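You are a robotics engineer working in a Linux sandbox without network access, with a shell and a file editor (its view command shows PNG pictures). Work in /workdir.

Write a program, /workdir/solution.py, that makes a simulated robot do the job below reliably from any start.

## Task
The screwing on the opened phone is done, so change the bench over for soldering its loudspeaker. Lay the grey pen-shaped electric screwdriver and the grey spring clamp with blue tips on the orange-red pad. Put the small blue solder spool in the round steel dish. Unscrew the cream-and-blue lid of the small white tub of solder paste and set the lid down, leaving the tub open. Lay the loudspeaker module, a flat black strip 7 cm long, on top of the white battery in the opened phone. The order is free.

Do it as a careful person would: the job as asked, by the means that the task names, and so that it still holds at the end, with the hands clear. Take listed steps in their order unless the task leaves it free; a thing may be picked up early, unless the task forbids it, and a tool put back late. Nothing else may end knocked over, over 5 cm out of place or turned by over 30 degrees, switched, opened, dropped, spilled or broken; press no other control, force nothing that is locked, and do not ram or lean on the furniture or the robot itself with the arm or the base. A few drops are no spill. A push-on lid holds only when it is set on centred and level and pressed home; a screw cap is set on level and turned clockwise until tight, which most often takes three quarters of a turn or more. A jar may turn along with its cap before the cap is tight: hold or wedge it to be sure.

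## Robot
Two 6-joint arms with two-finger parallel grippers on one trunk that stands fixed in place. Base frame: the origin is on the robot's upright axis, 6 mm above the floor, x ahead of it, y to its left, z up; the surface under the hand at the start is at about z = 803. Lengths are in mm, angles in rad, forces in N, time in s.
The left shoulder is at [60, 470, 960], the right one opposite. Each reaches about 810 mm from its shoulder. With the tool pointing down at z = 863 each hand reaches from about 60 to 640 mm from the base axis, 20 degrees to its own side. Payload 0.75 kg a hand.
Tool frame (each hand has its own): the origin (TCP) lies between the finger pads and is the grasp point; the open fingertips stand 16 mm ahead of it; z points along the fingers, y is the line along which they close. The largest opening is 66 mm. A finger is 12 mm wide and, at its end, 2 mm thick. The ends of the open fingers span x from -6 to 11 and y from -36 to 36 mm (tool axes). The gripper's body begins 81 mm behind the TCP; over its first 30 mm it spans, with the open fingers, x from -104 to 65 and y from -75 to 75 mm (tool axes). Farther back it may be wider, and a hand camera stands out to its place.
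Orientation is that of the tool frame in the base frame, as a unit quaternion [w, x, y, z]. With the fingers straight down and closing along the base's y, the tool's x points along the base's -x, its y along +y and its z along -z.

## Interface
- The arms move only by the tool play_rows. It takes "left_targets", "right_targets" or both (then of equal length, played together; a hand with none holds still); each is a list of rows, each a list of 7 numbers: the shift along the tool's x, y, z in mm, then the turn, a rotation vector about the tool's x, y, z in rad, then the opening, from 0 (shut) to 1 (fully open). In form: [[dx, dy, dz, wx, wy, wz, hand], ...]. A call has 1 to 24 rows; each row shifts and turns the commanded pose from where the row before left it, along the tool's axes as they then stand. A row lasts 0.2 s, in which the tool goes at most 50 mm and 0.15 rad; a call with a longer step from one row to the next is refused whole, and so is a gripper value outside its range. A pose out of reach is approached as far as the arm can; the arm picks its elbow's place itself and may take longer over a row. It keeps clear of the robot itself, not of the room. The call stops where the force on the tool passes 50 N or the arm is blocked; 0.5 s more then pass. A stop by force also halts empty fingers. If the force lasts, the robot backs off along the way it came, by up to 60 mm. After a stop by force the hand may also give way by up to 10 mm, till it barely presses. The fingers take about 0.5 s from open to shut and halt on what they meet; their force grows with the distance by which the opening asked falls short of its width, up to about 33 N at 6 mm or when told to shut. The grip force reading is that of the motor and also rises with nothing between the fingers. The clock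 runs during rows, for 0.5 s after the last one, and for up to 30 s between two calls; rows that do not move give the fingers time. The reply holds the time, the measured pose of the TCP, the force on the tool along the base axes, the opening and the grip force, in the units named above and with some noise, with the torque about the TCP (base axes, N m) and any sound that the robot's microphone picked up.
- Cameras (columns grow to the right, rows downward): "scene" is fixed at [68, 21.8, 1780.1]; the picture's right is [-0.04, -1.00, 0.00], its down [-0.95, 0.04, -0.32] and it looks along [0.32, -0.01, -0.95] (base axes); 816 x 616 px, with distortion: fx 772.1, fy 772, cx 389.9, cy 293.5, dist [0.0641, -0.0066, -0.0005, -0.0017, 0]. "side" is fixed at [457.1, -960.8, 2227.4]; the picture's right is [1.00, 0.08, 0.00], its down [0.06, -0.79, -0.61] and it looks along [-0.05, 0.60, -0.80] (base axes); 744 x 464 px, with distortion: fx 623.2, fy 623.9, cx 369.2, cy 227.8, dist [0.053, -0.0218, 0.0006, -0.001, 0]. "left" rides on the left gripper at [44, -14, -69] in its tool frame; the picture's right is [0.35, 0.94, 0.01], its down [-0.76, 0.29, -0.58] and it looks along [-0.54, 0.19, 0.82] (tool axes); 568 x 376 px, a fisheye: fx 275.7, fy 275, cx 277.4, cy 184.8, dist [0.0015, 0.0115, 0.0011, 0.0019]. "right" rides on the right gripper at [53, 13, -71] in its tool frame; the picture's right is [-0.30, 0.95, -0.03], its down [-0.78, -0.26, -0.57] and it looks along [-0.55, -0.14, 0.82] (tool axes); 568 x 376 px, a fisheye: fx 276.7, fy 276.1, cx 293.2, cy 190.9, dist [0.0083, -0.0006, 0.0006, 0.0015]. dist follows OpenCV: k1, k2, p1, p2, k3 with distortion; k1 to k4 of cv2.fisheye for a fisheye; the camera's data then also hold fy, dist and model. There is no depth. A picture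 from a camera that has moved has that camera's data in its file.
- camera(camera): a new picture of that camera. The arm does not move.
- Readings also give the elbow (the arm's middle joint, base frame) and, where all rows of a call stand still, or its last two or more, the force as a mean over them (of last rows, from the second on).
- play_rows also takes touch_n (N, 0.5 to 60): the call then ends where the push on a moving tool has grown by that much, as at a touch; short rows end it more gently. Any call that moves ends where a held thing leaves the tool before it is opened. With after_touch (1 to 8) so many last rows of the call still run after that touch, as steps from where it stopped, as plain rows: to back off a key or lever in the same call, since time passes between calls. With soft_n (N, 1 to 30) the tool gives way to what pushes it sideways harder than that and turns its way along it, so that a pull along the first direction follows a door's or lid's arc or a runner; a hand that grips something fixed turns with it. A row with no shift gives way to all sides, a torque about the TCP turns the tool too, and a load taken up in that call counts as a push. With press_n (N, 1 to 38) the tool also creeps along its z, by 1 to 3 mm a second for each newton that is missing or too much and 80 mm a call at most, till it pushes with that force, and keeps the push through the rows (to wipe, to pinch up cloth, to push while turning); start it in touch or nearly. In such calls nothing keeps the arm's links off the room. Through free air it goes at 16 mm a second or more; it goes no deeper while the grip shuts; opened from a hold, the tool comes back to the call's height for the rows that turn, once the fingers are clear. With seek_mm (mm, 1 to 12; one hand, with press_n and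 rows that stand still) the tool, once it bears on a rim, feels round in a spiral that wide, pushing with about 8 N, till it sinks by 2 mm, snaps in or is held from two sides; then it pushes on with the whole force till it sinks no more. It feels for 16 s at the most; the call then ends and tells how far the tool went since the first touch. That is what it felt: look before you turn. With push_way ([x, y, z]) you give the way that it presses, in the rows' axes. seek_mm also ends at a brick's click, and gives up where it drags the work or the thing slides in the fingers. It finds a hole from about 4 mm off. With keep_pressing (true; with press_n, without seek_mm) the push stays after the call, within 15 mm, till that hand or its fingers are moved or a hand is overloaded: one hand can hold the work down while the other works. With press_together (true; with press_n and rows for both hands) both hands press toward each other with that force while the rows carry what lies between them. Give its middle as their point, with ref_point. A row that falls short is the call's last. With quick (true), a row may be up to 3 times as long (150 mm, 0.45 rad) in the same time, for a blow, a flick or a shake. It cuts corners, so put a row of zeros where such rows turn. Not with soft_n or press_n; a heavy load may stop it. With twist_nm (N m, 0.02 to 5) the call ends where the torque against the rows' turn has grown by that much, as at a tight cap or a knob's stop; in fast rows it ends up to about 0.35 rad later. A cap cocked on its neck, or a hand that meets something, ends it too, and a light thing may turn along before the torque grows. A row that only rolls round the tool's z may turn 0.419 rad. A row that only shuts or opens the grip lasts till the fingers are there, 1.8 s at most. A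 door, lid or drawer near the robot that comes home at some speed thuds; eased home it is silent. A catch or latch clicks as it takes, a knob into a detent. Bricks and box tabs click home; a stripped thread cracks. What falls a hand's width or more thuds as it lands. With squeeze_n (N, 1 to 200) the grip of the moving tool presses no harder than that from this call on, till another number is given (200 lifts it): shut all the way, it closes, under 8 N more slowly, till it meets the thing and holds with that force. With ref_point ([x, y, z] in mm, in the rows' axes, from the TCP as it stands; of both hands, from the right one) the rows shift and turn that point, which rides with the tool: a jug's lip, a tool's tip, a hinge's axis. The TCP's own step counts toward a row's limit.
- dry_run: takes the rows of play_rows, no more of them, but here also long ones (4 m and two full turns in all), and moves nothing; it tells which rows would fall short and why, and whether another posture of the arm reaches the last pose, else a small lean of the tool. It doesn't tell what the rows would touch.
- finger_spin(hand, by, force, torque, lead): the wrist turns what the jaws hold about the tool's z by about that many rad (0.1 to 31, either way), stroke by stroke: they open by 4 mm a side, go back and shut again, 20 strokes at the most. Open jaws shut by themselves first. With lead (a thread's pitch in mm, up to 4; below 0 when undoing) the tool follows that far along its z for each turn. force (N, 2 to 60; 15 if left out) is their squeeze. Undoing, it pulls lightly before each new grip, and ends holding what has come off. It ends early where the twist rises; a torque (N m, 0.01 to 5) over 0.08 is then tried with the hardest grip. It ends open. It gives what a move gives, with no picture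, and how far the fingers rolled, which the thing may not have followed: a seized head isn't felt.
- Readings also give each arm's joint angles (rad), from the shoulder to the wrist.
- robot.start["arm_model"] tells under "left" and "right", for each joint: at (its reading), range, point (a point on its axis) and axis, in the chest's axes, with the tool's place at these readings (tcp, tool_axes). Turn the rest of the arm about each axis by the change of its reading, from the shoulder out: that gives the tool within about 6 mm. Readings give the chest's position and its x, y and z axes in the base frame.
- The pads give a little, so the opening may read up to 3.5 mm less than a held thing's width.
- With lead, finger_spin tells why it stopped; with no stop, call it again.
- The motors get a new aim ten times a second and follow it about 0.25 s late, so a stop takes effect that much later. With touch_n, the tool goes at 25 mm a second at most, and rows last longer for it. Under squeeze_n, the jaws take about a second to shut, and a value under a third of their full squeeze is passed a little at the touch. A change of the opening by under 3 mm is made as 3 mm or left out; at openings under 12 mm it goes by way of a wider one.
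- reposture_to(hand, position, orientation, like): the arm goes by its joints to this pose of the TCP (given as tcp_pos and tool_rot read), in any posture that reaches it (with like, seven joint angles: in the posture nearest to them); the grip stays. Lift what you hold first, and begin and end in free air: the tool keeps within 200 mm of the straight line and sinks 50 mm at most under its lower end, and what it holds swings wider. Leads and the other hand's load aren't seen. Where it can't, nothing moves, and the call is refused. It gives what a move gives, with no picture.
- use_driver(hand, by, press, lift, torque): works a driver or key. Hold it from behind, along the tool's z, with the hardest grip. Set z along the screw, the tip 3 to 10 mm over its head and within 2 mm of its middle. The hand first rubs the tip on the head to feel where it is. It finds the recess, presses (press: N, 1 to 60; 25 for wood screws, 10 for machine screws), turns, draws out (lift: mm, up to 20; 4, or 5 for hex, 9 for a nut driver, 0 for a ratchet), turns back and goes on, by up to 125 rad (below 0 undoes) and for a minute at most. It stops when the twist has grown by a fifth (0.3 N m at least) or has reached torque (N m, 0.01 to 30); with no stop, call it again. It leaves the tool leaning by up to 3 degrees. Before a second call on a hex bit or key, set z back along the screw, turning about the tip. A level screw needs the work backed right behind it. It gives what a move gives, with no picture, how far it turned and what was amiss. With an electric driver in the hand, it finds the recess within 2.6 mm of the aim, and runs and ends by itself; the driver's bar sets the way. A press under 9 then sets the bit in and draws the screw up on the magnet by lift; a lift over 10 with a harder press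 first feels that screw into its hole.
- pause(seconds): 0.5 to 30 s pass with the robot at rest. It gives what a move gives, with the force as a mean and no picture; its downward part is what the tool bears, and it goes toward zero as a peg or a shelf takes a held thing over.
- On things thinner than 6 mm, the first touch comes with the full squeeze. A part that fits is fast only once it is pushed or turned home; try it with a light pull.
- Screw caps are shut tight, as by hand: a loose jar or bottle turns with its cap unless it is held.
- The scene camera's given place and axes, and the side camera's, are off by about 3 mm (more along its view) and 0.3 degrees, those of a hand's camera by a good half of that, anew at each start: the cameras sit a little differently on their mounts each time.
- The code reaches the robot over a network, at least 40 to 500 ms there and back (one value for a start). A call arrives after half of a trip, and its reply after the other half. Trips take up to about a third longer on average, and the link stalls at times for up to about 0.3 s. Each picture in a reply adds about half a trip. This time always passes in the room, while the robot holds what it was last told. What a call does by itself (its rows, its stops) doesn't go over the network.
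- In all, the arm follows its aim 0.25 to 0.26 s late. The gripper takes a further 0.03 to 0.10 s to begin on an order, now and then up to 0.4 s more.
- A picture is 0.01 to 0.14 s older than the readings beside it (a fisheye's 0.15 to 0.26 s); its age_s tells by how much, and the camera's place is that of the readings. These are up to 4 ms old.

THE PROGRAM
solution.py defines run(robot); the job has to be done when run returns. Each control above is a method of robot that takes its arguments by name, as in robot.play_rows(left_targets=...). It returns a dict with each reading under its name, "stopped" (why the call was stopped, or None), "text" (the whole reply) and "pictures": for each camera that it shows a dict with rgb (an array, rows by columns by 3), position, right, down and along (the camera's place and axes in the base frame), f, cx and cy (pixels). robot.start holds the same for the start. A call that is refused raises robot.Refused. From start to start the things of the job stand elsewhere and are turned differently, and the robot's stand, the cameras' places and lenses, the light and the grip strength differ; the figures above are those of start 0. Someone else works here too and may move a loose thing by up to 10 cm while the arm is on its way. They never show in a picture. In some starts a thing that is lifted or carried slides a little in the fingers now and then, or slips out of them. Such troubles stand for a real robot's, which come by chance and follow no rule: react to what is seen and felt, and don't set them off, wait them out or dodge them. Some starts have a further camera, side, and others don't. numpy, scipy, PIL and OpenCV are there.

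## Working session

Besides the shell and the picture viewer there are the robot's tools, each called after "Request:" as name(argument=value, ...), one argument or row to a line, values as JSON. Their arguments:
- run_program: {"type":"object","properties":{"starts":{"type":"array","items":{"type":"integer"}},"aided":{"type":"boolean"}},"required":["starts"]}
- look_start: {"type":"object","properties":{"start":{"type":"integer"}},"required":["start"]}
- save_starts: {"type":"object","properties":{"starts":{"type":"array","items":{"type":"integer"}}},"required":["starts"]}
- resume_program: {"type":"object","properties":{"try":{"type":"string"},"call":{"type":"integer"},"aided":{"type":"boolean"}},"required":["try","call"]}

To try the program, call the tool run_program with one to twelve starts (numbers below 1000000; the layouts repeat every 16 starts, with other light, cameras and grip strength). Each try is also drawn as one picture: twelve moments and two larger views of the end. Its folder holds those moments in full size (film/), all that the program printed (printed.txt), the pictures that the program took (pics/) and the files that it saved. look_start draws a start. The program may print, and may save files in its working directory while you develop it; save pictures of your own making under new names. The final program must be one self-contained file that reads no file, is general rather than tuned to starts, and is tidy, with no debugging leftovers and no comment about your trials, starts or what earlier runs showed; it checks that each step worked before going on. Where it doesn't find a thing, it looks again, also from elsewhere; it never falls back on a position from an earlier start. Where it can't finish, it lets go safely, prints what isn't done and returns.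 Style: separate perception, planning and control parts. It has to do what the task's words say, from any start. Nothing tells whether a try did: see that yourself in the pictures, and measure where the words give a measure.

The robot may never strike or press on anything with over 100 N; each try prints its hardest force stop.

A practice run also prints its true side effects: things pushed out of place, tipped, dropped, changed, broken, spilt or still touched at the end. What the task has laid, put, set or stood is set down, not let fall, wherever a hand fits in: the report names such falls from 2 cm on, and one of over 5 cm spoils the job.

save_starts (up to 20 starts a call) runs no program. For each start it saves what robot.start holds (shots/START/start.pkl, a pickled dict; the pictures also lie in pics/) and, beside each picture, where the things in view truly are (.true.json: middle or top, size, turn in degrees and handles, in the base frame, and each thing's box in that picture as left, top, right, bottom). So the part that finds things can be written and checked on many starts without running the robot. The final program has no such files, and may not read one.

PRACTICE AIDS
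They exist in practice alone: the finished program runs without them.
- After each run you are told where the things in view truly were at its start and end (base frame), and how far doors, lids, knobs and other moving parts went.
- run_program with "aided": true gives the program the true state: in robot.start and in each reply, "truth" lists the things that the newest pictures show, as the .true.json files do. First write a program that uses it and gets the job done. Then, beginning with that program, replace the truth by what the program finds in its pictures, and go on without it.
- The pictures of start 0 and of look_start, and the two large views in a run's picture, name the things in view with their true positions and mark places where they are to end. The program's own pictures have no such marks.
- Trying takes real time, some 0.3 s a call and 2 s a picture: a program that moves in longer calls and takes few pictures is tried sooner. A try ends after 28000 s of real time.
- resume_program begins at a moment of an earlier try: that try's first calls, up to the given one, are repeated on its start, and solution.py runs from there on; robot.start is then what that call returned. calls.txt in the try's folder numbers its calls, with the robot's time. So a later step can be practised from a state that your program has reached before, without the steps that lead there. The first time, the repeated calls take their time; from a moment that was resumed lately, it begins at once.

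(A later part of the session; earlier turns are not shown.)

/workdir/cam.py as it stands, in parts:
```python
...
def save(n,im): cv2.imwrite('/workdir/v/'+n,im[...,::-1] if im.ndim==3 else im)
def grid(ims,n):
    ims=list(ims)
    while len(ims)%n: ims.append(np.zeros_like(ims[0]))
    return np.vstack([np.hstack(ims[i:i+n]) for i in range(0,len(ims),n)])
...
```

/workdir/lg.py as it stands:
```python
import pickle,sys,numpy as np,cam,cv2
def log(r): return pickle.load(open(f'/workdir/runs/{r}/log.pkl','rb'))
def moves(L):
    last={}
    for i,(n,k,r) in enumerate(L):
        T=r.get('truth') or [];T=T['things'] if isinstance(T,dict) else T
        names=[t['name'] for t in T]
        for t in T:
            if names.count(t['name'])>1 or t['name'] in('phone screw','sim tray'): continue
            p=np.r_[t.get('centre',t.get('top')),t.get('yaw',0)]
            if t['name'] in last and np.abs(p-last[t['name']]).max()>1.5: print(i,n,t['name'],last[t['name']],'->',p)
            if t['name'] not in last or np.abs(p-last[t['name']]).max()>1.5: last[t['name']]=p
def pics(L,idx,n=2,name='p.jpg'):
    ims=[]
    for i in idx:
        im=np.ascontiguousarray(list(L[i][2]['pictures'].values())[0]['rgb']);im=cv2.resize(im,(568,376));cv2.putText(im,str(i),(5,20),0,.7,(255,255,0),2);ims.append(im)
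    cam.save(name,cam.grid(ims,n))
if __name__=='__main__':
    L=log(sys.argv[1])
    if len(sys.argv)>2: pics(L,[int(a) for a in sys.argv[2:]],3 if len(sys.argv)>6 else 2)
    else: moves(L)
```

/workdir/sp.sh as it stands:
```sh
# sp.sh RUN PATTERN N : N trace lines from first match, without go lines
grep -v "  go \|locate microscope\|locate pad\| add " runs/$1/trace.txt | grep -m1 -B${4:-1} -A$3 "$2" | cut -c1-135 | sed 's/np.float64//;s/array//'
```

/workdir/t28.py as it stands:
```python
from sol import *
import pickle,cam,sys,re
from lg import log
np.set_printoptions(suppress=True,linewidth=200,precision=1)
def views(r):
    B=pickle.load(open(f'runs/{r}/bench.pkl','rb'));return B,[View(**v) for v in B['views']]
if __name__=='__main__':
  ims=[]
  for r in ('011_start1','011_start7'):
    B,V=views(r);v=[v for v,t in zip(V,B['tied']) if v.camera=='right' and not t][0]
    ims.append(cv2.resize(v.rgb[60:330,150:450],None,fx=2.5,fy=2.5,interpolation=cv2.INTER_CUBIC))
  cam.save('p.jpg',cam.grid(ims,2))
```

Request:
resume_program(
  try="012_start1",
  call=158,
  aided=true,
)

```text
start 1: the program ran to its end; ended at 472 s after 39 calls; force stops 0; side effects: the hand isn't clear of speaker box; picture: runs/016_start1/film.png
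truly, at the start (base frame, mm): electric screwdriver middle [338.0, -78.0, 783.0], turned -85.0 degrees; heat pad middle [472.0, -12.0, 789.0], turned -93.0 degrees; solder spool middle [302.0, 230.0, 787.0], turned 52.0 degrees; parts dish top [318.0, 340.0, 776.0], turned -105.0 degrees; solder paste tub middle [305.0, 172.0, 783.0], turned -96.0 degrees; loudspeaker module middle [315.0, 100.0, 776.0], turned -3.0 degrees; phone battery middle [283.0, 10.0, 781.0], turned -90.0 degrees; spring clamp middle [263.0, -216.0, 780.0], turned -3.0 degrees; red test probe middle [343.0, 93.0, 990.0], turned 101.0 degrees; focus knob middle [470.0, 135.0, 1114.0], turned to -0.0 degrees (shut -150.0, open 150.0); tighten button middle [339.0, -74.0, 793.0], slid to -0.0 (shut 0.0, open 1.0); loosen button middle [340.0, -90.0, 793.0], slid to -0.0 (shut 0.0, open 1.0); microscope head middle [386.0, 99.0, 1114.0], slid to -0.0 (shut -20.0, open 20.0); flat screwdriver middle [414.0, 323.0, 799.0], turned -89.0 degrees; heat-shrink sleeve middle [413.0, -97.0, 795.0], turned -132.0 degrees; screwdriver bit middle [331.0, 5.0, 784.0], turned to 0.0 degrees (shut 0.0, open 360.0)
truly, at the end (base frame, mm): electric screwdriver middle [469.0, -13.0, 799.0], turned -141.0 degrees; heat pad middle [472.0, -12.0, 789.0], turned -93.0 degrees; solder spool middle [311.0, 336.0, 791.0], turned 79.0 degrees; parts dish top [316.0, 339.0, 776.0], turned -106.0 degrees; solder paste tub middle [304.0, 172.0, 783.0], turned -96.0 degrees; loudspeaker module middle [346.0, 94.0, 776.0], turned 7.0 degrees; phone battery middle [283.0, 10.0, 781.0], turned -90.0 degrees; spring clamp middle [489.0, -47.0, 796.0], turned 39.0 degrees; small circuit board middle [344.0, 148.0,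 775.0], turned -40.0 degrees; sim tray middle [373.0, 65.0, 784.0], turned 15.0 degrees; opened phone middle [283.0, -4.0, 781.0], turned -89.0 degrees; shield can middle [402.0, 48.0, 791.0], turned -61.0 degrees; plastic washer middle [349.0, 198.0, 775.0], turned -81.0 degrees; padded envelope middle [287.0, -23.0, 775.0], turned -104.0 degrees; flex connector middle [423.0, 45.0, 790.0], turned -29.0 degrees; hex bolt middle [367.0, 214.0, 780.0], turned -68.0 degrees
truly, parts that move: focus knob turns from -150 (shut) to 150 (open) degrees: -0 at the start, -0 to -0 on the way, -0 at the end; tighten button slides from 0 (shut) to 1 (open) mm: -0 at the start, -0 to -0 on the way, -0 at the end; loosen button slides from 0 (shut) to 1 (open) mm: -0 at the start, -0 to -0 on the way, -0 at the end; microscope head slides from -20 (shut) to 20 (open) mm: -0 at the start, -0 to -0 on the way, -0 at the end; screwdriver bit turns from 0 (shut) to 360 (open) degrees: 0 at the start, 0 to 0 on the way, 0 at the end; pliers arm turns from 0 (shut) to 28 (open) degrees: 0 at the start, 0 to 0 on the way, 0 at the end; spray trigger turns from 0 (shut) to 22 (open) degrees: -0 at the start, -0 to -0 on the way, -0 at the end; sprung jaw slides from 0 (shut) to 15 (open) mm: -0 at the start, -0 to -0 on the way, -0 at the end
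truth [315. 100. 776.  -3.   0.] believed [319.5  99.7 778.2] 356.9975349948937
-20 179 0 -3 12
   down [-19.6   0.   -2.6] lean -0.3 w 26.0 0.0 d [0. 0. 0. 0. 0.]
   shut [-19.9  -0.6  -2.6] lean 0.0 w 13.3 9.2 d [ 0. -2.  0.  2.  0.]
   up [-20.5   1.5   3.2] lean -0.5 w 13.1 9.7 d [0. 1. 5. 2. 1.]
-16 179 -4 -3 12
   down [-16.1   0.2  -2.4] lean -0.3 w 25.8 0.0 d [0. 0. 0. 0. 0.]
   shut [-16.2  -1.2  -2.7] lean -0.1 w 14.0 9.7 d [ 0. -2.  0.  1.  0.]
   up [-17.    0.4   3.4] lean -0.4 w 13.8 10.0 d [-1. -1.  6.  1.  0.]
-14 179 -8 -3 12
   down [-14.9   2.3  -2.4] lean -0.7 w 25.5 0.0 d [0. 0. 0. 0. 0.]
   shut [-14.   -0.3  -2.7] lean -0.1 w 14.3 9.7 d [ 0. -1.  0.  1.  1.]
   up [-12.2  -0.2   5. ] lean -0.5 w 14.3 10.1 d [ 2. -1.  7.  1.  6.]
-14 179 -12 -3 12
   down [-15.7   0.5  -0.7] lean -0.3 w 25.3 0.1 d [0. 0. 0. 0. 0.]
   shut [-14.3  -0.4  -2.6] lean -0.0 w 0.0 25.8 d [28. -2.  0.  6.  0.]
```

```bash
cd /workdir && export OMP_NUM_THREADS=1 OPENBLAS_NUM_THREADS=1 && for r in 012_start7 012_start15; do grep -m1 "approach loud" -A40 runs/$r/trace.txt | grep "add\|locate l" | cut -c1-130; done; cat > t33.py <<'E'
from t28 import *
ims=[]
for r,ii in (('012_start7',None),('012_start15',None)):
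    L=log(r);ii=[i for i,(n,k,x) in enumerate(L) if n=='camera' and i>184][:3];print(ii)
    for i in ii:
        im=list(L[i][2]['pictures'].values())[0]['rgb']
        if im.shape[0]>400: im=cv2.resize(im[250:376,300:490],(568,376),interpolation=cv2.INTER_CUBIC)
        ims.append(im)
cam.save('p.jpg',cam.grid(ims,3))
E
python3 t33.py
```

```text
187  add left [137.] h 709.1 [ 0.5  0.   0.1 -0.4 -0.8 -1.6] 1.7s
193  add left [270.] h 709.0 [ 0.5  0.3  0.   0.5 -2.  -1.4] 2.3s
193  locate loudspeaker ['l'] None 0.5s
193  locate loudspeaker ['l'] None 0.6s
197  add scene [270.] h 709.0 [0. 0. 0. 0. 0. 0.] 0.6s
197  locate loudspeaker ['s'] (array([327.6,  20. , 718.1]), 104, 0.884, 0.43) 0.9s
201  add left [224.] h 709.2 [-0.1  0.6  0.   1.3  0.1 -1. ] 2.3s
201  locate loudspeaker ['l'] None 0.9s
204  add left [288.] h 709.3 [-0.2  0.2 -0.1  0.2  0.4 -0.7] 2.6s
204  locate loudspeaker ['l'] None 0.9s
207  add left [410.] h 709.3 [-0.   0.3 -0.2  0.2  2.  -1.3] 2.2s
207  locate loudspeaker ['l'] None 0.9s
186  add left [104.] h 751.1 [ 0.3 -0.2 -0.1  0.1 -0.3 -1.9] 1.5s
192  add left [247.] h 751.0 [ 0.3  0.1  0.1  1.  -1.   0.3] 2.1s
192  locate loudspeaker ['l'] None 0.5s
192  locate loudspeaker ['l'] None 0.6s
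195  add scene [247.] h 751.0 [0. 0. 0. 0. 0. 0.] 0.8s
195  locate loudspeaker ['s'] (array([275.4,  -9.8, 760.3]), 102, 0.901, 0.42) 0.9s
199  add right [225.] h 751.3 [ 0.  -0.8 -0.1 -1.  -0.1 -0.1] 1.9s
199  locate loudspeaker ['r'] None 0.8s
202  add right [397.] h 751.4 [-0.1 -0.3 -0.1  0.3  1.3 -0.1] 2.2s
202  locate loudspeaker ['r'] None 0.9s
205  add right [424.] h 751.3 [-0.1 -0.2 -0.2  0.8  0.6  0.3] 2.3s
205  locate loudspeaker ['r'] None 0.9s
[187, 193, 197]
[186, 192, 195]
```

View /workdir/v/p.jpg

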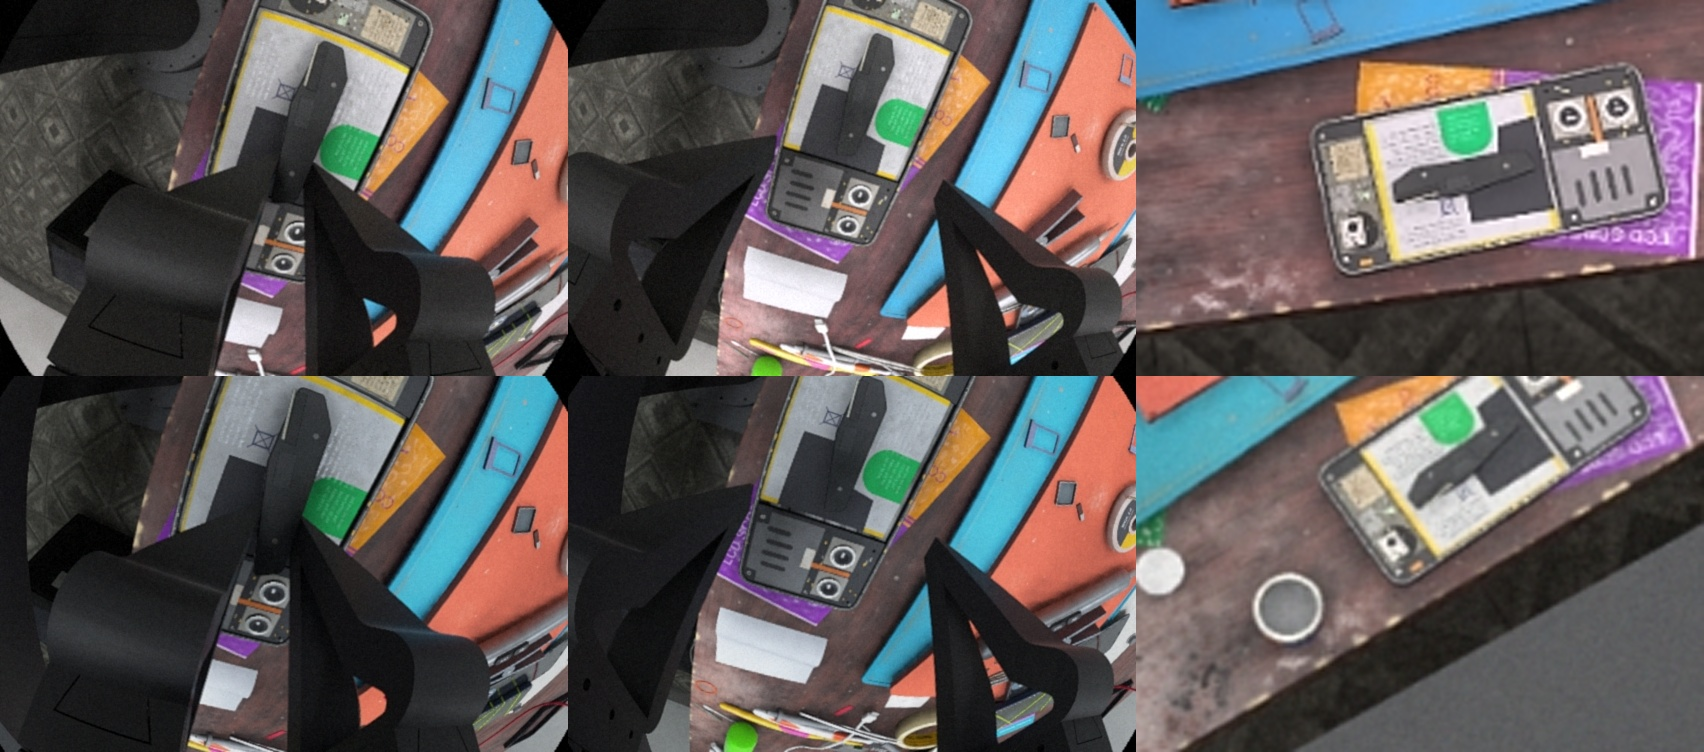

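```bash
cd /workdir && export OMP_NUM_THREADS=1 OPENBLAS_NUM_THREADS=1 && python3 lg.py 012_start2 | grep "clamp\|paste" | cut -c1-110 | head -24; sh sp.sh 012_start2 "approach clamp" 26; grep "TROUBLE\|^[0-9]* approach\|HO\|offset" runs/012_start2/trace.txt | cut -c1-130 | head -30
```

```text
86 play_rows spring clamp [ 315. -264.  746.   -1.] -> [ 315. -263.  798.   -2.]
86 play_rows clamp arm [ 323. -274.  746.    0.] -> [ 323. -273.  799.    0.]
87 play_rows spring clamp [ 315. -263.  798.   -2.] -> [ 311. -251.  748.    0.]
87 play_rows clamp arm [ 323. -273.  799.    0.] -> [ 320. -251.  757.    0.]
365 play_rows spring clamp [ 311. -251.  748.    0.] -> [ 310. -252.  773.    0.]
365 play_rows clamp arm [ 320. -251.  757.    0.] -> [ 319. -252.  781.    0.]
366 play_rows spring clamp [ 310. -252.  773.    0.] -> [ 352. -204.  774.    8.]
366 play_rows clamp arm [ 319. -252.  781.    0.] -> [ 361. -202.  783.    0.]
367 play_rows spring clamp [ 352. -204.  774.    8.] -> [457. -80. 779.  31.]
367 play_rows clamp arm [ 361. -202.  783.    0.] -> [464. -75. 788.   0.]
368 play_rows spring clamp [457. -80. 779.  31.] -> [457. -80. 765.  31.]
368 play_rows clamp arm [464. -75. 788.   0.] -> [465. -75. 773.   0.]
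756 play_rows solder paste tub [301. 140. 749. -81.] -> [296. 139. 749. -81.]
758 play_rows solder paste tub [296. 139. 749. -81.] -> [292. 141. 763. -82.]
759 play_rows solder paste tub [292. 141. 763. -82.] -> [295. 138. 766. -82.]
760 play_rows solder paste tub [295. 138. 766. -82.] -> [279. 138. 766. -78.]
761 play_rows solder paste tub [279. 138. 766. -78.] -> [289.  89. 778.  12.]
762 play_rows solder paste tub [289.  89. 778.  12.] -> [291.  89. 780.  12.]
780 play_rows solder paste tub [291.  89. 780.  12.] -> [289.  89. 780.  12.]
792 play_rows solder paste tub [289.  89. 780.  12.] -> [291.  89. 781.  13.]
793 play_rows solder paste tub [291.  89. 781.  13.] -> [284.  92. 783.  17.]
794 play_rows solder paste tub [284.  92. 783.  17.] -> [285.  94. 788.  17.]
795 play_rows solder paste tub [285.  94. 788.  17.] -> [291.  92. 788.  17.]
809 play_rows solder paste tub [291.  92. 788.  17.] -> [300.  86. 786.  16.]
81  locate clamp ['r'] (([ 317.3, -268.1,  743.8]), -2, 0.922, 0.76) 0.7s
81 approach clamp right cost 6 [2.8 0.  1.8] yaw 180 pitch 0 goal [466.6 -74.6 758.1]
83  move r 1 [ 320.8 -268.6  775.4] miss [ 0.7 -0.4 -1.2] 0.3 F [3.1 2.2 6.1] w 31.0
84  move r 1 [ 320.2 -268.3  743.7] miss [ 0.1 -0.1 -2. ] 0.3 F [1.6 0.9 5.7] w 31.0
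85 TROUBLE the right arm stopped: stopped in row 8 (right hand): the held thing left the tool; the commanded pose is now the measured o
86  move r 1 [ 320.6 -267.7  795.1] miss [ 0.3 -0.1  3.7] 0.6 F [-1.2 -0.3 -9.8] w 16.3
88  move r 1 [ 311.2 -267.2  793.1] miss [0.6 0.8 1.7] 0.6 F [ 9.1  9.2 -6.5] w 66.0
90  locate clamp ['r'] None 1.3s
90  locate clamp ['r'] None 1.0s
91  move r 1 [ 296.5 -482.3  997.8] miss [-3.5 -2.3 -2.2] 0.8 F [ 1.7  0.9 -9.8] w 66.0
92  locate clamp ['s'] (([ 320.7, -252.8,  743.5]), 358, 0.783, 0.51) 0.4s
93  move r 1 [ 269.1 -268.4  853.3] miss [ 1.3 -0.3 -0.1] 0.3 F [-7.5 -9.   3.1] w 66.0
95  locate clamp ['r'] None 0.9s
96  move r 1 [ 272.2 -253.   853.3] miss [ 1.  -0.2 -0.1] 0.4 F [ -8.1 -10.4  -1.2] w 66.0
98  locate clamp ['r'] None 1.0s
99  move r 1 [ 301.3 -313.1  856.3] miss [0.9 1.6 3. ] 0.8 F [11.3  8.8 -3.2] w 66.0
101  locate clamp ['r'] None 1.1s
102  move r 1 [ 303.1 -300.3  853.4] miss [-0.7 -1.   0. ] 0.4 F [-9.7 -7.6  0.2] w 66.0
104  locate clamp ['r'] None 1.1s
106  move r 1 [ 301.  -222.8  853.2] miss [ 0.6 -1.2 -0.2] 0.6 F [ -8.4 -10.4   0.2] w 66.0
108  locate clamp ['r'] None 1.1s
109  move r 1 [ 303.7 -207.1  852.5] miss [-0.1 -0.8 -0.8] 0.5 F [ -9.3 -10.9  -1.1] w 66.0
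111  locate clamp ['r'] None 1.2s
113  move r 1 [ 355.8 -300.1  853.7] miss [ 0.6 -0.1  0.3] 0.8 F [ 4.5  3.5 -5.5] w 66.0
115  locate clamp ['r'] None 1.1s
116  move r 1 [ 359.7 -284.6  852.4] miss [ 1.  0. -1.] 0.4 F [-11.   -8.2  -0.7] w 66.0
118  locate clamp ['r'] None 1.1s
120  move r 1 [ 282.1 -166.   894.8] miss [0.4 0.1 1.4] 0.5 F [ -7.2 -12.2  -2.1] w 66.0
44 approach spool left cost 6 [-0.  -0.  15.7] yaw 60 pitch 12 goal [303.9 254.9 745.8]
64 approach screwdriver right cost 9 [25.6 -0.   3.2] yaw 0 pitch 0 goal [ 496.6 -116.6  758.5]
81 approach clamp right cost 6 [2.8 0.  1.8] yaw 180 pitch 0 goal [466.6 -74.6 758.1]
85 TROUBLE the right arm stopped: stopped in row 8 (right hand): the held thing left the tool; the commanded pose is now the measu
291 TROUBLE the clamp was not found
358 approach clamp right cost 6 [2.2 0.  1.5] yaw -180 pitch 0 goal [465.1 -75.6 758.4]
426 TROUBLE the clamp was not found
445 approach tub left cost 2 [ 0.  0. 14.] yaw 180 pitch 0 goal [301.7 137.8 744. ]
445 TROUBLE the hands have no room to open the tub
463 approach tub left cost 3 [-0.  -0.  14.1] yaw 160 pitch 0 goal [301.9 137.8 743.9]
463 TROUBLE the hands have no room to open the tub
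467 approach tub left cost 2 [ 0.  0. 14.] yaw 170 pitch 0 goal [301.8 137.8 743.9]
467 TROUBLE the hands have no room to open the tub
472 approach loudspeaker right cost 77 [0.  0.  0.2] yaw 165 pitch 40 goal [311.5 -54.2 753.2]
479 TROUBLE the right hand missed the loudspeaker
558 TROUBLE the loudspeaker is not where it seemed to be
570 TROUBLE the loudspeaker is not where it seemed to be
624 TROUBLE the clamp was not found
676 TROUBLE the clamp was not found
740 TROUBLE the clamp was not found
744 approach tub left cost 1 [-0.  0. 14.] yaw 170 pitch 0 goal [302.3 138.5 745.3]
765 HO [291.1  83.5 775.3] [  92.9   31.7 -150.     0. ]
774 offset [-0.  -3.5  0.5]
811 TROUBLE the tub slipped while its lid was turned
825 TROUBLE the left hand missed the tub
838 approach tub left cost 1 [ 0.   0.  14.2] yaw 160 pitch 0 goal [307.5 109.8 744.5]
862 HO [290.4  68.6 772.9] [  93.1   31.5 -105.    45. ]
868 offset [-0. -1.  4.]
966 TROUBLE the loudspeaker is not where it seemed to be
978 TROUBLE the loudspeaker is not where it seemed to be
```

```bash
cd /workdir && export OMP_NUM_THREADS=1 OPENBLAS_NUM_THREADS=1 && python3 - <<'E'
from lg import *
L=log('012_start2')
print(L[85][1]);print(L[85][2]['text'][:600])
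print([i for i,(n,k,r) in enumerate(L) if n=='camera' and (75<i<100 or 355<i<380 or 765<i<780 or 862<i<872)])
E
python3 lg.py 012_start2 81 90 373 774; sh sp.sh 012_start2 "^765 HO" 50 | cut -c1-110
```

```text
{'right_targets': [[0.0, 0.0, 0.0, 0.0, 0.0, 0.0, 0.4453818344714704], [0.0, 0.0, 0.0, 0.0, 0.0, 0.0, 0.39689698598662193], [0.0, 0.0, 0.0, 0.0, 0.0, 0.0, 0.34841213750177347], [0.0, 0.0, 0.0, 0.0, 0.0, 0.0, 0.299927289016925], [0.0, 0.0, 0.0, 0.0, 0.0, 0.0, 0.25144244053207654], [0.0, 0.0, 0.0, 0.0, 0.0, 0.0, 0.25144244053207654], [0.0, 0.0, 0.0, 0.0, 0.0, 0.0, 0.25144244053207654], [0.0, 0.0, 0.0, 0.0, 0.0, 0.0, 0.25144244053207654]]}
t: 225.7
left_tcp_pos: [297.4, 481.0, 1012.4]
left_tool_rot: [-0.011, -0.036, 0.999, -0.006]
left_force: [-0.2, 0.6, 0.5]
left_mean force: [2.33, -0.7, -8.48]
left_torque: [-0.08, 0.14, -0.01]
left_gripper_width: 66.0
left_grip_force: 0.1
left_joint angles: [-0.056, -0.374, 0.0, 2.107, 0.01, 1.431, 0.014]
left_elbow: [5.9, 467.0, 1261.1]
right_tcp_pos: [323.2, -263.4, 756.8]
right_tool_rot: [0.017, -0.003, 1.0, -0.001]
right_force: [3.4, 1.8, 3.1]
right_mean force: [1.96, 1.63, 5.61]
right_torque: [-0.24, 0.42, -0.08]
right_gripper_width: 16.3
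right_grip_force: 20.5
right_joint angles: [0.679,
[78, 81, 90, 92, 95, 98, 358, 373, 375, 378, 774, 868]
765  move l 2 [291.1  90.9 787.2] miss [-3.2  0.1 -2. ] 1.6 F [-2.7  1.1 -8.9] w 33.4
765 HO [291.1  83.5 775.3] [  92.9   31.7 -150.     0. ]
768  move r 1 [292.6  26.5 811.4] miss [-1.3 -2.   1.6] 1.1 F [ -7.1 -11.7   5.8] w 48.0
772  move r 1 [291.9  58.2 792.8] miss [-0.5 -0.   1.4] 0.9 F [ 1.6  2.7 -9.3] w 48.0
774 offset [-0.  -3.5  0.5]
776  move r 2 [294.4  89.3 774.5] miss [-0.   1.   0.9] 1.2 F [ 1.2 -0.1 -9.1] w 48.0
778  grip ((31.65422262921403), 200, 'tub') 30.5 23.6 [294.2  89.2 774.5]
778 holder [ 5.4 -3.5  2.2]
784  move l 2 [287.2  94.6 791.7] miss [-3.7 -0.1 -2.4] 1.4 F [-2.3  1.2 -9.6] w 43.2
789  move l 1 [284.8  91.3 782.3] miss [-4.4  0.2 -4.8] 1.7 F [-4.9  9.1  3.2] w 43.4
791  grip ((34.72920425605196), 200, 'lid') 33.6 23.7 [288.3  92.6 782.6]
793  rel [-10.9  -0.3  11.4] 33.6 30.7
794  rel [-10.5   0.   11.9] 33.6 30.7
801  move l 2 [285.8  98.9 798.6] miss [-4.8  0.3 -3.2] 1.6 F [-7.5  8.7  3.8] w 43.4
806  move l 1 [286.2  94.5 792.5] miss [-4.3  0.  -2.3] 1.7 F [ 9.  -9.  -7.8] w 43.4
808  grip ((34.72920425605196), 200, 'lid') 33.1 23.9 [287.7  96.1 791.9]
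810  rel [ 7.4 17.3 14.6] 0.0 30.5
811 TROUBLE the tub slipped while its lid was turned
818  move l 1 [290.5  99.  801.3] miss [-2.9 -0.4 -3.7] 1.6 F [-9.8  8.3  3.2] w 46.8
823  move l 1 [289.7  91.3 791.1] miss [-3.7 -1.  -1.9] 1.5 F [ 9.  -9.2 -7. ] w 46.8
825 TROUBLE the left hand missed the tub
829  move r 1 [297.4  67.  792.4] miss [0.3 0.1 0.1] 0.9 F [  7.3  13.5 -10.9] w 40.6
832  move r 1 [ 306.9 -480.6  998.7] miss [ 6.9 -0.6 -1.3] 1.5 F [-0.6  0.4 -8.5] w 66.0
833  move l 2 [289.2  91.3 787.1] miss [-5.8  1.5 -5.2] 1.4 F [-8.  14.   2.9] w 66.0
835  locate tub ['l'] (([307.5, 109.7, 744.5]), 362, 0.912, 0.9) 0.4s
836  move l 1 [301.5 110.  787.3] miss [-6.   0.3 -5. ] 1.4 F [  8.9 -14.2  -5.5] w 66.0
838  locate tub ['l'] (([307.5, 109.8, 744.5]), 283, 0.914, 0.72) 0.5s
838 approach tub left cost 1 [ 0.   0.  14.2] yaw 160 pitch 0 goal [307.5 109.8 744.5]
844  move l 1 [304.  110.5 773.2] miss [-3.5  0.7 -3.5] 1.7 F [-7.5 11.2  3. ] w 45.1
849  move l 1 [303.2 110.5 754. ] miss [-4.3  0.7 -4.7] 1.6 F [-8.  10.7  5.7] w 45.1
851  grip ((35.10988569318335), 200, 'tub') 33.4 24.3 [303.2 110.5 754. ]
856  move l 1 [299.8 110.5 768.3] miss [-3.4  0.  -3.8] 1.5 F [ -0.4   0.5 -10.3] w 33.4
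856 take 
862  move l 3 [290.4  76.  784.9] miss [-4.7 -1.1 -4.4] 1.7 F [-7.1  8.5  4.5] w 33.4
862 HO [290.4  68.6 772.9] [  93.1   31.5 -105.    45. ]
865  move r 1 [292.   11.1 806.4] miss [-1.4 -2.4 -0.8] 1.0 F [ -5.8 -10.8   7. ] w 49.0
866  move r 1 [292.5  41.9 788.6] miss [ 0.8 -1.4 -0.4] 1.3 F [ -6.4 -11.1   7.8] w 49.0
868 offset [-0. -1.  4.]
869  move r 2 [291.8  75.  773.6] miss [ 0.6 -0.2 -0.5] 1.3 F [ -6.3 -12.6   8.2] w 49.0
871  grip ((32.00119789743274), 200, 'tub') 30.5 23.7 [292.   75.7 773.6]
871 holder [ 5.8 -1.7  4.3]
877  move l 2 [287.2  79.9 789.2] miss [-3.4 -0.1 -2.6] 1.4 F [-1.3 -0.2 -9.5] w 43.2
882  move l 1 [285.6  76.6 780.5] miss [-5.   0.7 -4.6] 1.8 F [  6.7  -8.3 -10.4] w 43.2
884  grip ((35.10988569318335), 200, 'lid') 33.4 23.8 [285.7  76.5 782. ]
886  rel [-3.6 -3.  17.8] 33.4 30.7
887  rel [-3.6 -3.1 18.1] 33.4 30.7
894  move l 2 [285.4  81.9 785.3] miss [-3.5 -0.  -3.9] 1.7 F [-6.8  8.8  3.7] w 43.4
899  move l 1 [286.   78.2 778.5] miss [-3.   0.6 -3.7] 1.3 F [-8.1 12.3  6. ] w 43.2
901  grip ((35.10988569318335), 200, 'lid') 33.4 23.8 [285.5  76.7 778.4]
903  rel [-3.7 -3.1 15.7] 33.4 30.7
904  rel [-4.9  1.4 23.4] 33.4 30.7
908  move l 1 [287.1  82.1 787.3] miss [-1.6 -0.7 -1.5] 1.2 F [ 1.8 -1.3 -7.5] w 33.4
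```

View /workdir/v/p.jpg

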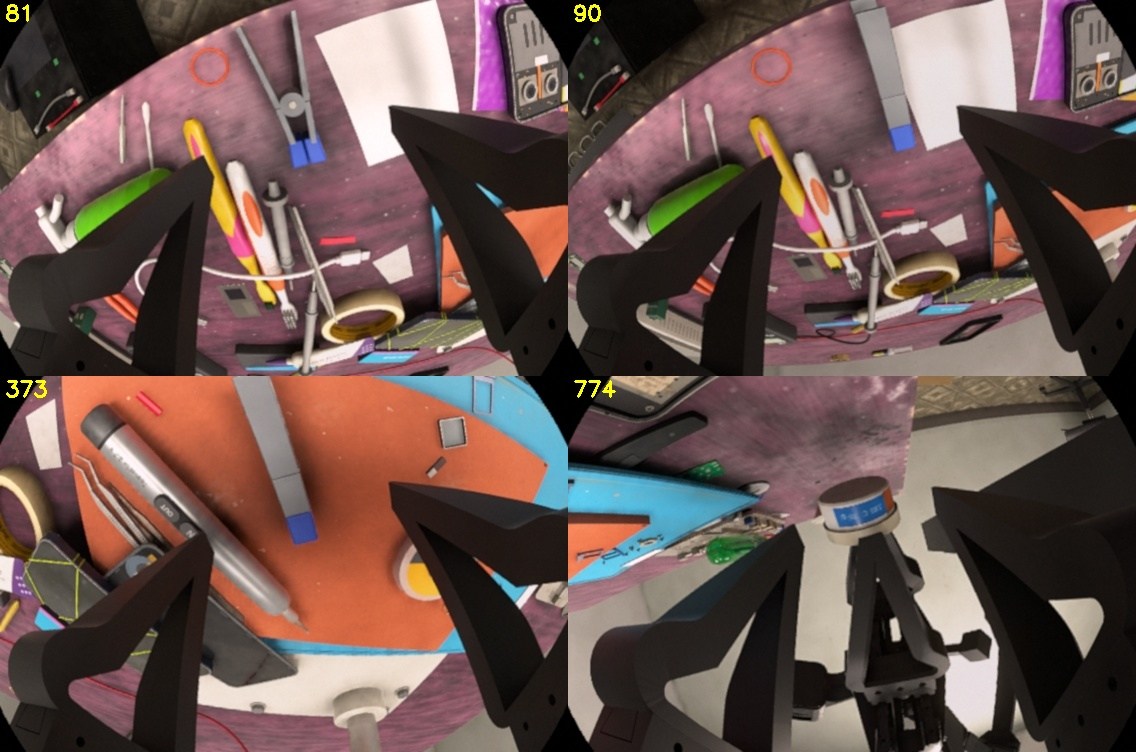

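```bash
cd /workdir && export OMP_NUM_THREADS=1 OPENBLAS_NUM_THREADS=1 && python3 - <<'E'
from lg import *
L=log('012_start2')
print(L[85][2]['stopped']);print(L[85][2]['text'][-330:])
for i in (83,84,85,86,87,88,90,100,130): print(i,L[i][2]['t'],L[i][2]['left_tcp_pos'],L[i][2].get('left_mean force'))
print([(i,r['stopped']) for i,(n,k,r) in enumerate(L) if r.get('stopped')])
E
grep " move l" runs/012_start2/trace.txt | awk '$1>50 && $1<200' | cut -c1-90 | head -14; awk '$1>415 && $1<446' runs/012_start2/trace.txt | grep "locate\|add" | cut -c1-140 | tail -12; grep "locate microscope" runs/012_start2/trace.txt | cut -c1-100
```

```text
stopped in row 8 (right hand): the held thing left the tool; the commanded pose is now the measured one
0.045, 0.524, 0.71]
right_elbow: [195.0, -362.1, 1212.0]
right joints allow a turn about the tool's z of: [2.269, -3.665]
chest position: [0.1, 0.0, 960.1]
chest axes: [[1.0, 0.0, 0.0001], [0.0, 1.0, 0.0], [-0.0001, 0.0, 1.0]]
stopped in row 8 (right hand): the held thing left the tool; the commanded pose is now the measured one
83 220.4 [297.4, 480.9, 1012.3] [2.33, -0.77, -8.44]
84 222.9 [297.4, 480.9, 1012.4] [2.48, -0.95, -8.55]
85 225.7 [297.4, 481.0, 1012.4] [2.33, -0.7, -8.48]
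86 228.2 [297.4, 481.0, 1012.4] [-0.51, 0.44, 0.31]
87 229.9 [297.4, 481.0, 1012.4] [-0.43, 0.7, 0.45]
88 232.5 [297.4, 481.0, 1012.4] [-0.17, 0.37, 0.38]
51  move l 1 [327.8  96.  785.1] miss [-1.3  0.3 -3.3] 0.5 F [  8.5 -10.9  -9.2] w 30.0
52  move l 1 [304.7 253.9 788.7] miss [-0.4 -0.8  0.3] 0.4 F [10.  -8.7 -7.6] w 30.0
57  move l 1 [303.2 261.4 791.8] miss [ 0.5 -0.7 -0.1] 0.2 F [  8.4  -8.2 -10.3] w 43.9
61  move l 1 [299.3 479.8 998.1] miss [-0.7 -0.2 -1.9] 0.1 F [ 3.1 -0.4 -8.2] w 66.0
137  move l 1 [256.4 164.4 885. ] miss [-3.5 -0.3 -8.3] 1.1 F [-6.8 11.8  0.6] w 66.0
140  move l 1 [289.1 213.5 836.8] miss [-5.1  0.9 -6.6] 1.3 F [-0.2 -0.6  4.5] w 66.0
144  move l 1 [281.1 134.  811.6] miss [-3.5  0.3 -6.8] 1.1 F [-7.1 12.2  1.1] w 66.0
148  move l 1 [284.9  95.  798.8] miss [-3.8  0.9 -6.4] 0.9 F [  8.3 -12.5  -6.3] w 66.0
151  move l 1 [291.4 120.4 797.1] miss [-3.1  0.  -6.3] 1.0 F [-9.  12.3  2. ] w 66.0
155  move l 1 [301.2 479.1 994. ] miss [ 1.2 -0.9 -6. ] 1.3 F [ 2.5 -0.8 -8.6] w 66.0
432  locate microscope ['s'] (array([349.2,  40.4, 696.4]), 2, 0.942, 0.68) 0.4s
432  locate pad ['s'] (array([497.2, -73.3, 696.3]), 4, 0.857, 0.39) 0.5s
432  add scene [850.] h 696.3 [0. 0. 0. 0. 0. 0.] 0.9s
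432  locate tub ['s'] (array([310.4, 142.5, 696.4]), 276, 0.882, 0.55) 0.3s
435  add left [3.] h 743.6 [ 0.1  0.2  0.1 -0.8  0.5 -0.5] 5.1s
435  locate tub ['l'] None 0.7s
438  add left [622.] h 696.6 [ 0.1  0.1 -0.2 -0.8  0.2  0.4] 5.6s
438  locate tub ['l'] None 0.6s
441  add left [138.] h 743.6 [ 0.1 -0.2  0.2 -0.5 -0.   0. ] 4.7s
441  locate tub ['l'] (array([302.2, 137.1, 743.8]), 278, 0.908, 0.91) 0.5s
445  add left [899.] h 743.7 [ 0.3 -0.2  0.1  0.1 -0.2  0.8] 5.0s
445  locate tub ['l'] (array([301.7, 137.8, 744. ]), 279, 0.906, 0.89) 0.4s
3  locate microscope ['s'] (array([344.5,  37.6, 742.8]), 3, 0.913, 0.66) 0.5s
40  locate microscope ['s'] (array([342.6,  36.6, 743.9]), 2, 0.905, 0.66) 0.4s
92  locate microscope ['s'] (array([342.8,  36.9, 743.3]), 2, 0.907, 0.66) 0.4s
160  locate microscope ['s'] (array([342.1,  36.8, 743.1]), 2, 0.906, 0.66) 0.4s
228  locate microscope ['s'] (array([341.7,  36.6, 743.4]), 2, 0.905, 0.66) 0.3s
292  locate microscope ['s'] (array([349.2,  39.6, 695.8]), 2, 0.942, 0.69) 0.3s
375  locate microscope ['s'] (array([341.4,  36.9, 743.6]), 2, 0.904, 0.66) 0.4s
432  locate microscope ['s'] (array([349.2,  40.4, 696.4]), 2, 0.942, 0.68) 0.4s
450  locate microscope ['s'] (array([348.8,  40.4, 698.2]), 3, 0.94, 0.69) 0.4s
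488  locate microscope ['s'] (array([341.2,  38.1, 743.8]), 3, 0.903, 0.67) 0.4s
572  locate microscope ['s'] (array([341. ,  37.8, 744.3]), 3, 0.905, 0.66) 0.4s
573  locate microscope ['s'] (array([341. ,  37.8, 744.2]), 3, 0.906, 0.67) 0.4s
625  locate microscope ['s'] (array([340.9,  38. , 744.2]), 3, 0.905, 0.66) 0.3s
677  locate microscope ['s'] (array([340.7,  38.1, 744.4]), 3, 0.905, 0.67) 0.3s
992  locate microscope ['s'] (array([340.8,  38.7, 744. ]), 3, 0.904, 0.66) 0.4sTraceback (most recent call last):
  File "<stdin>", line 4, in <module>
KeyError: 't'
```

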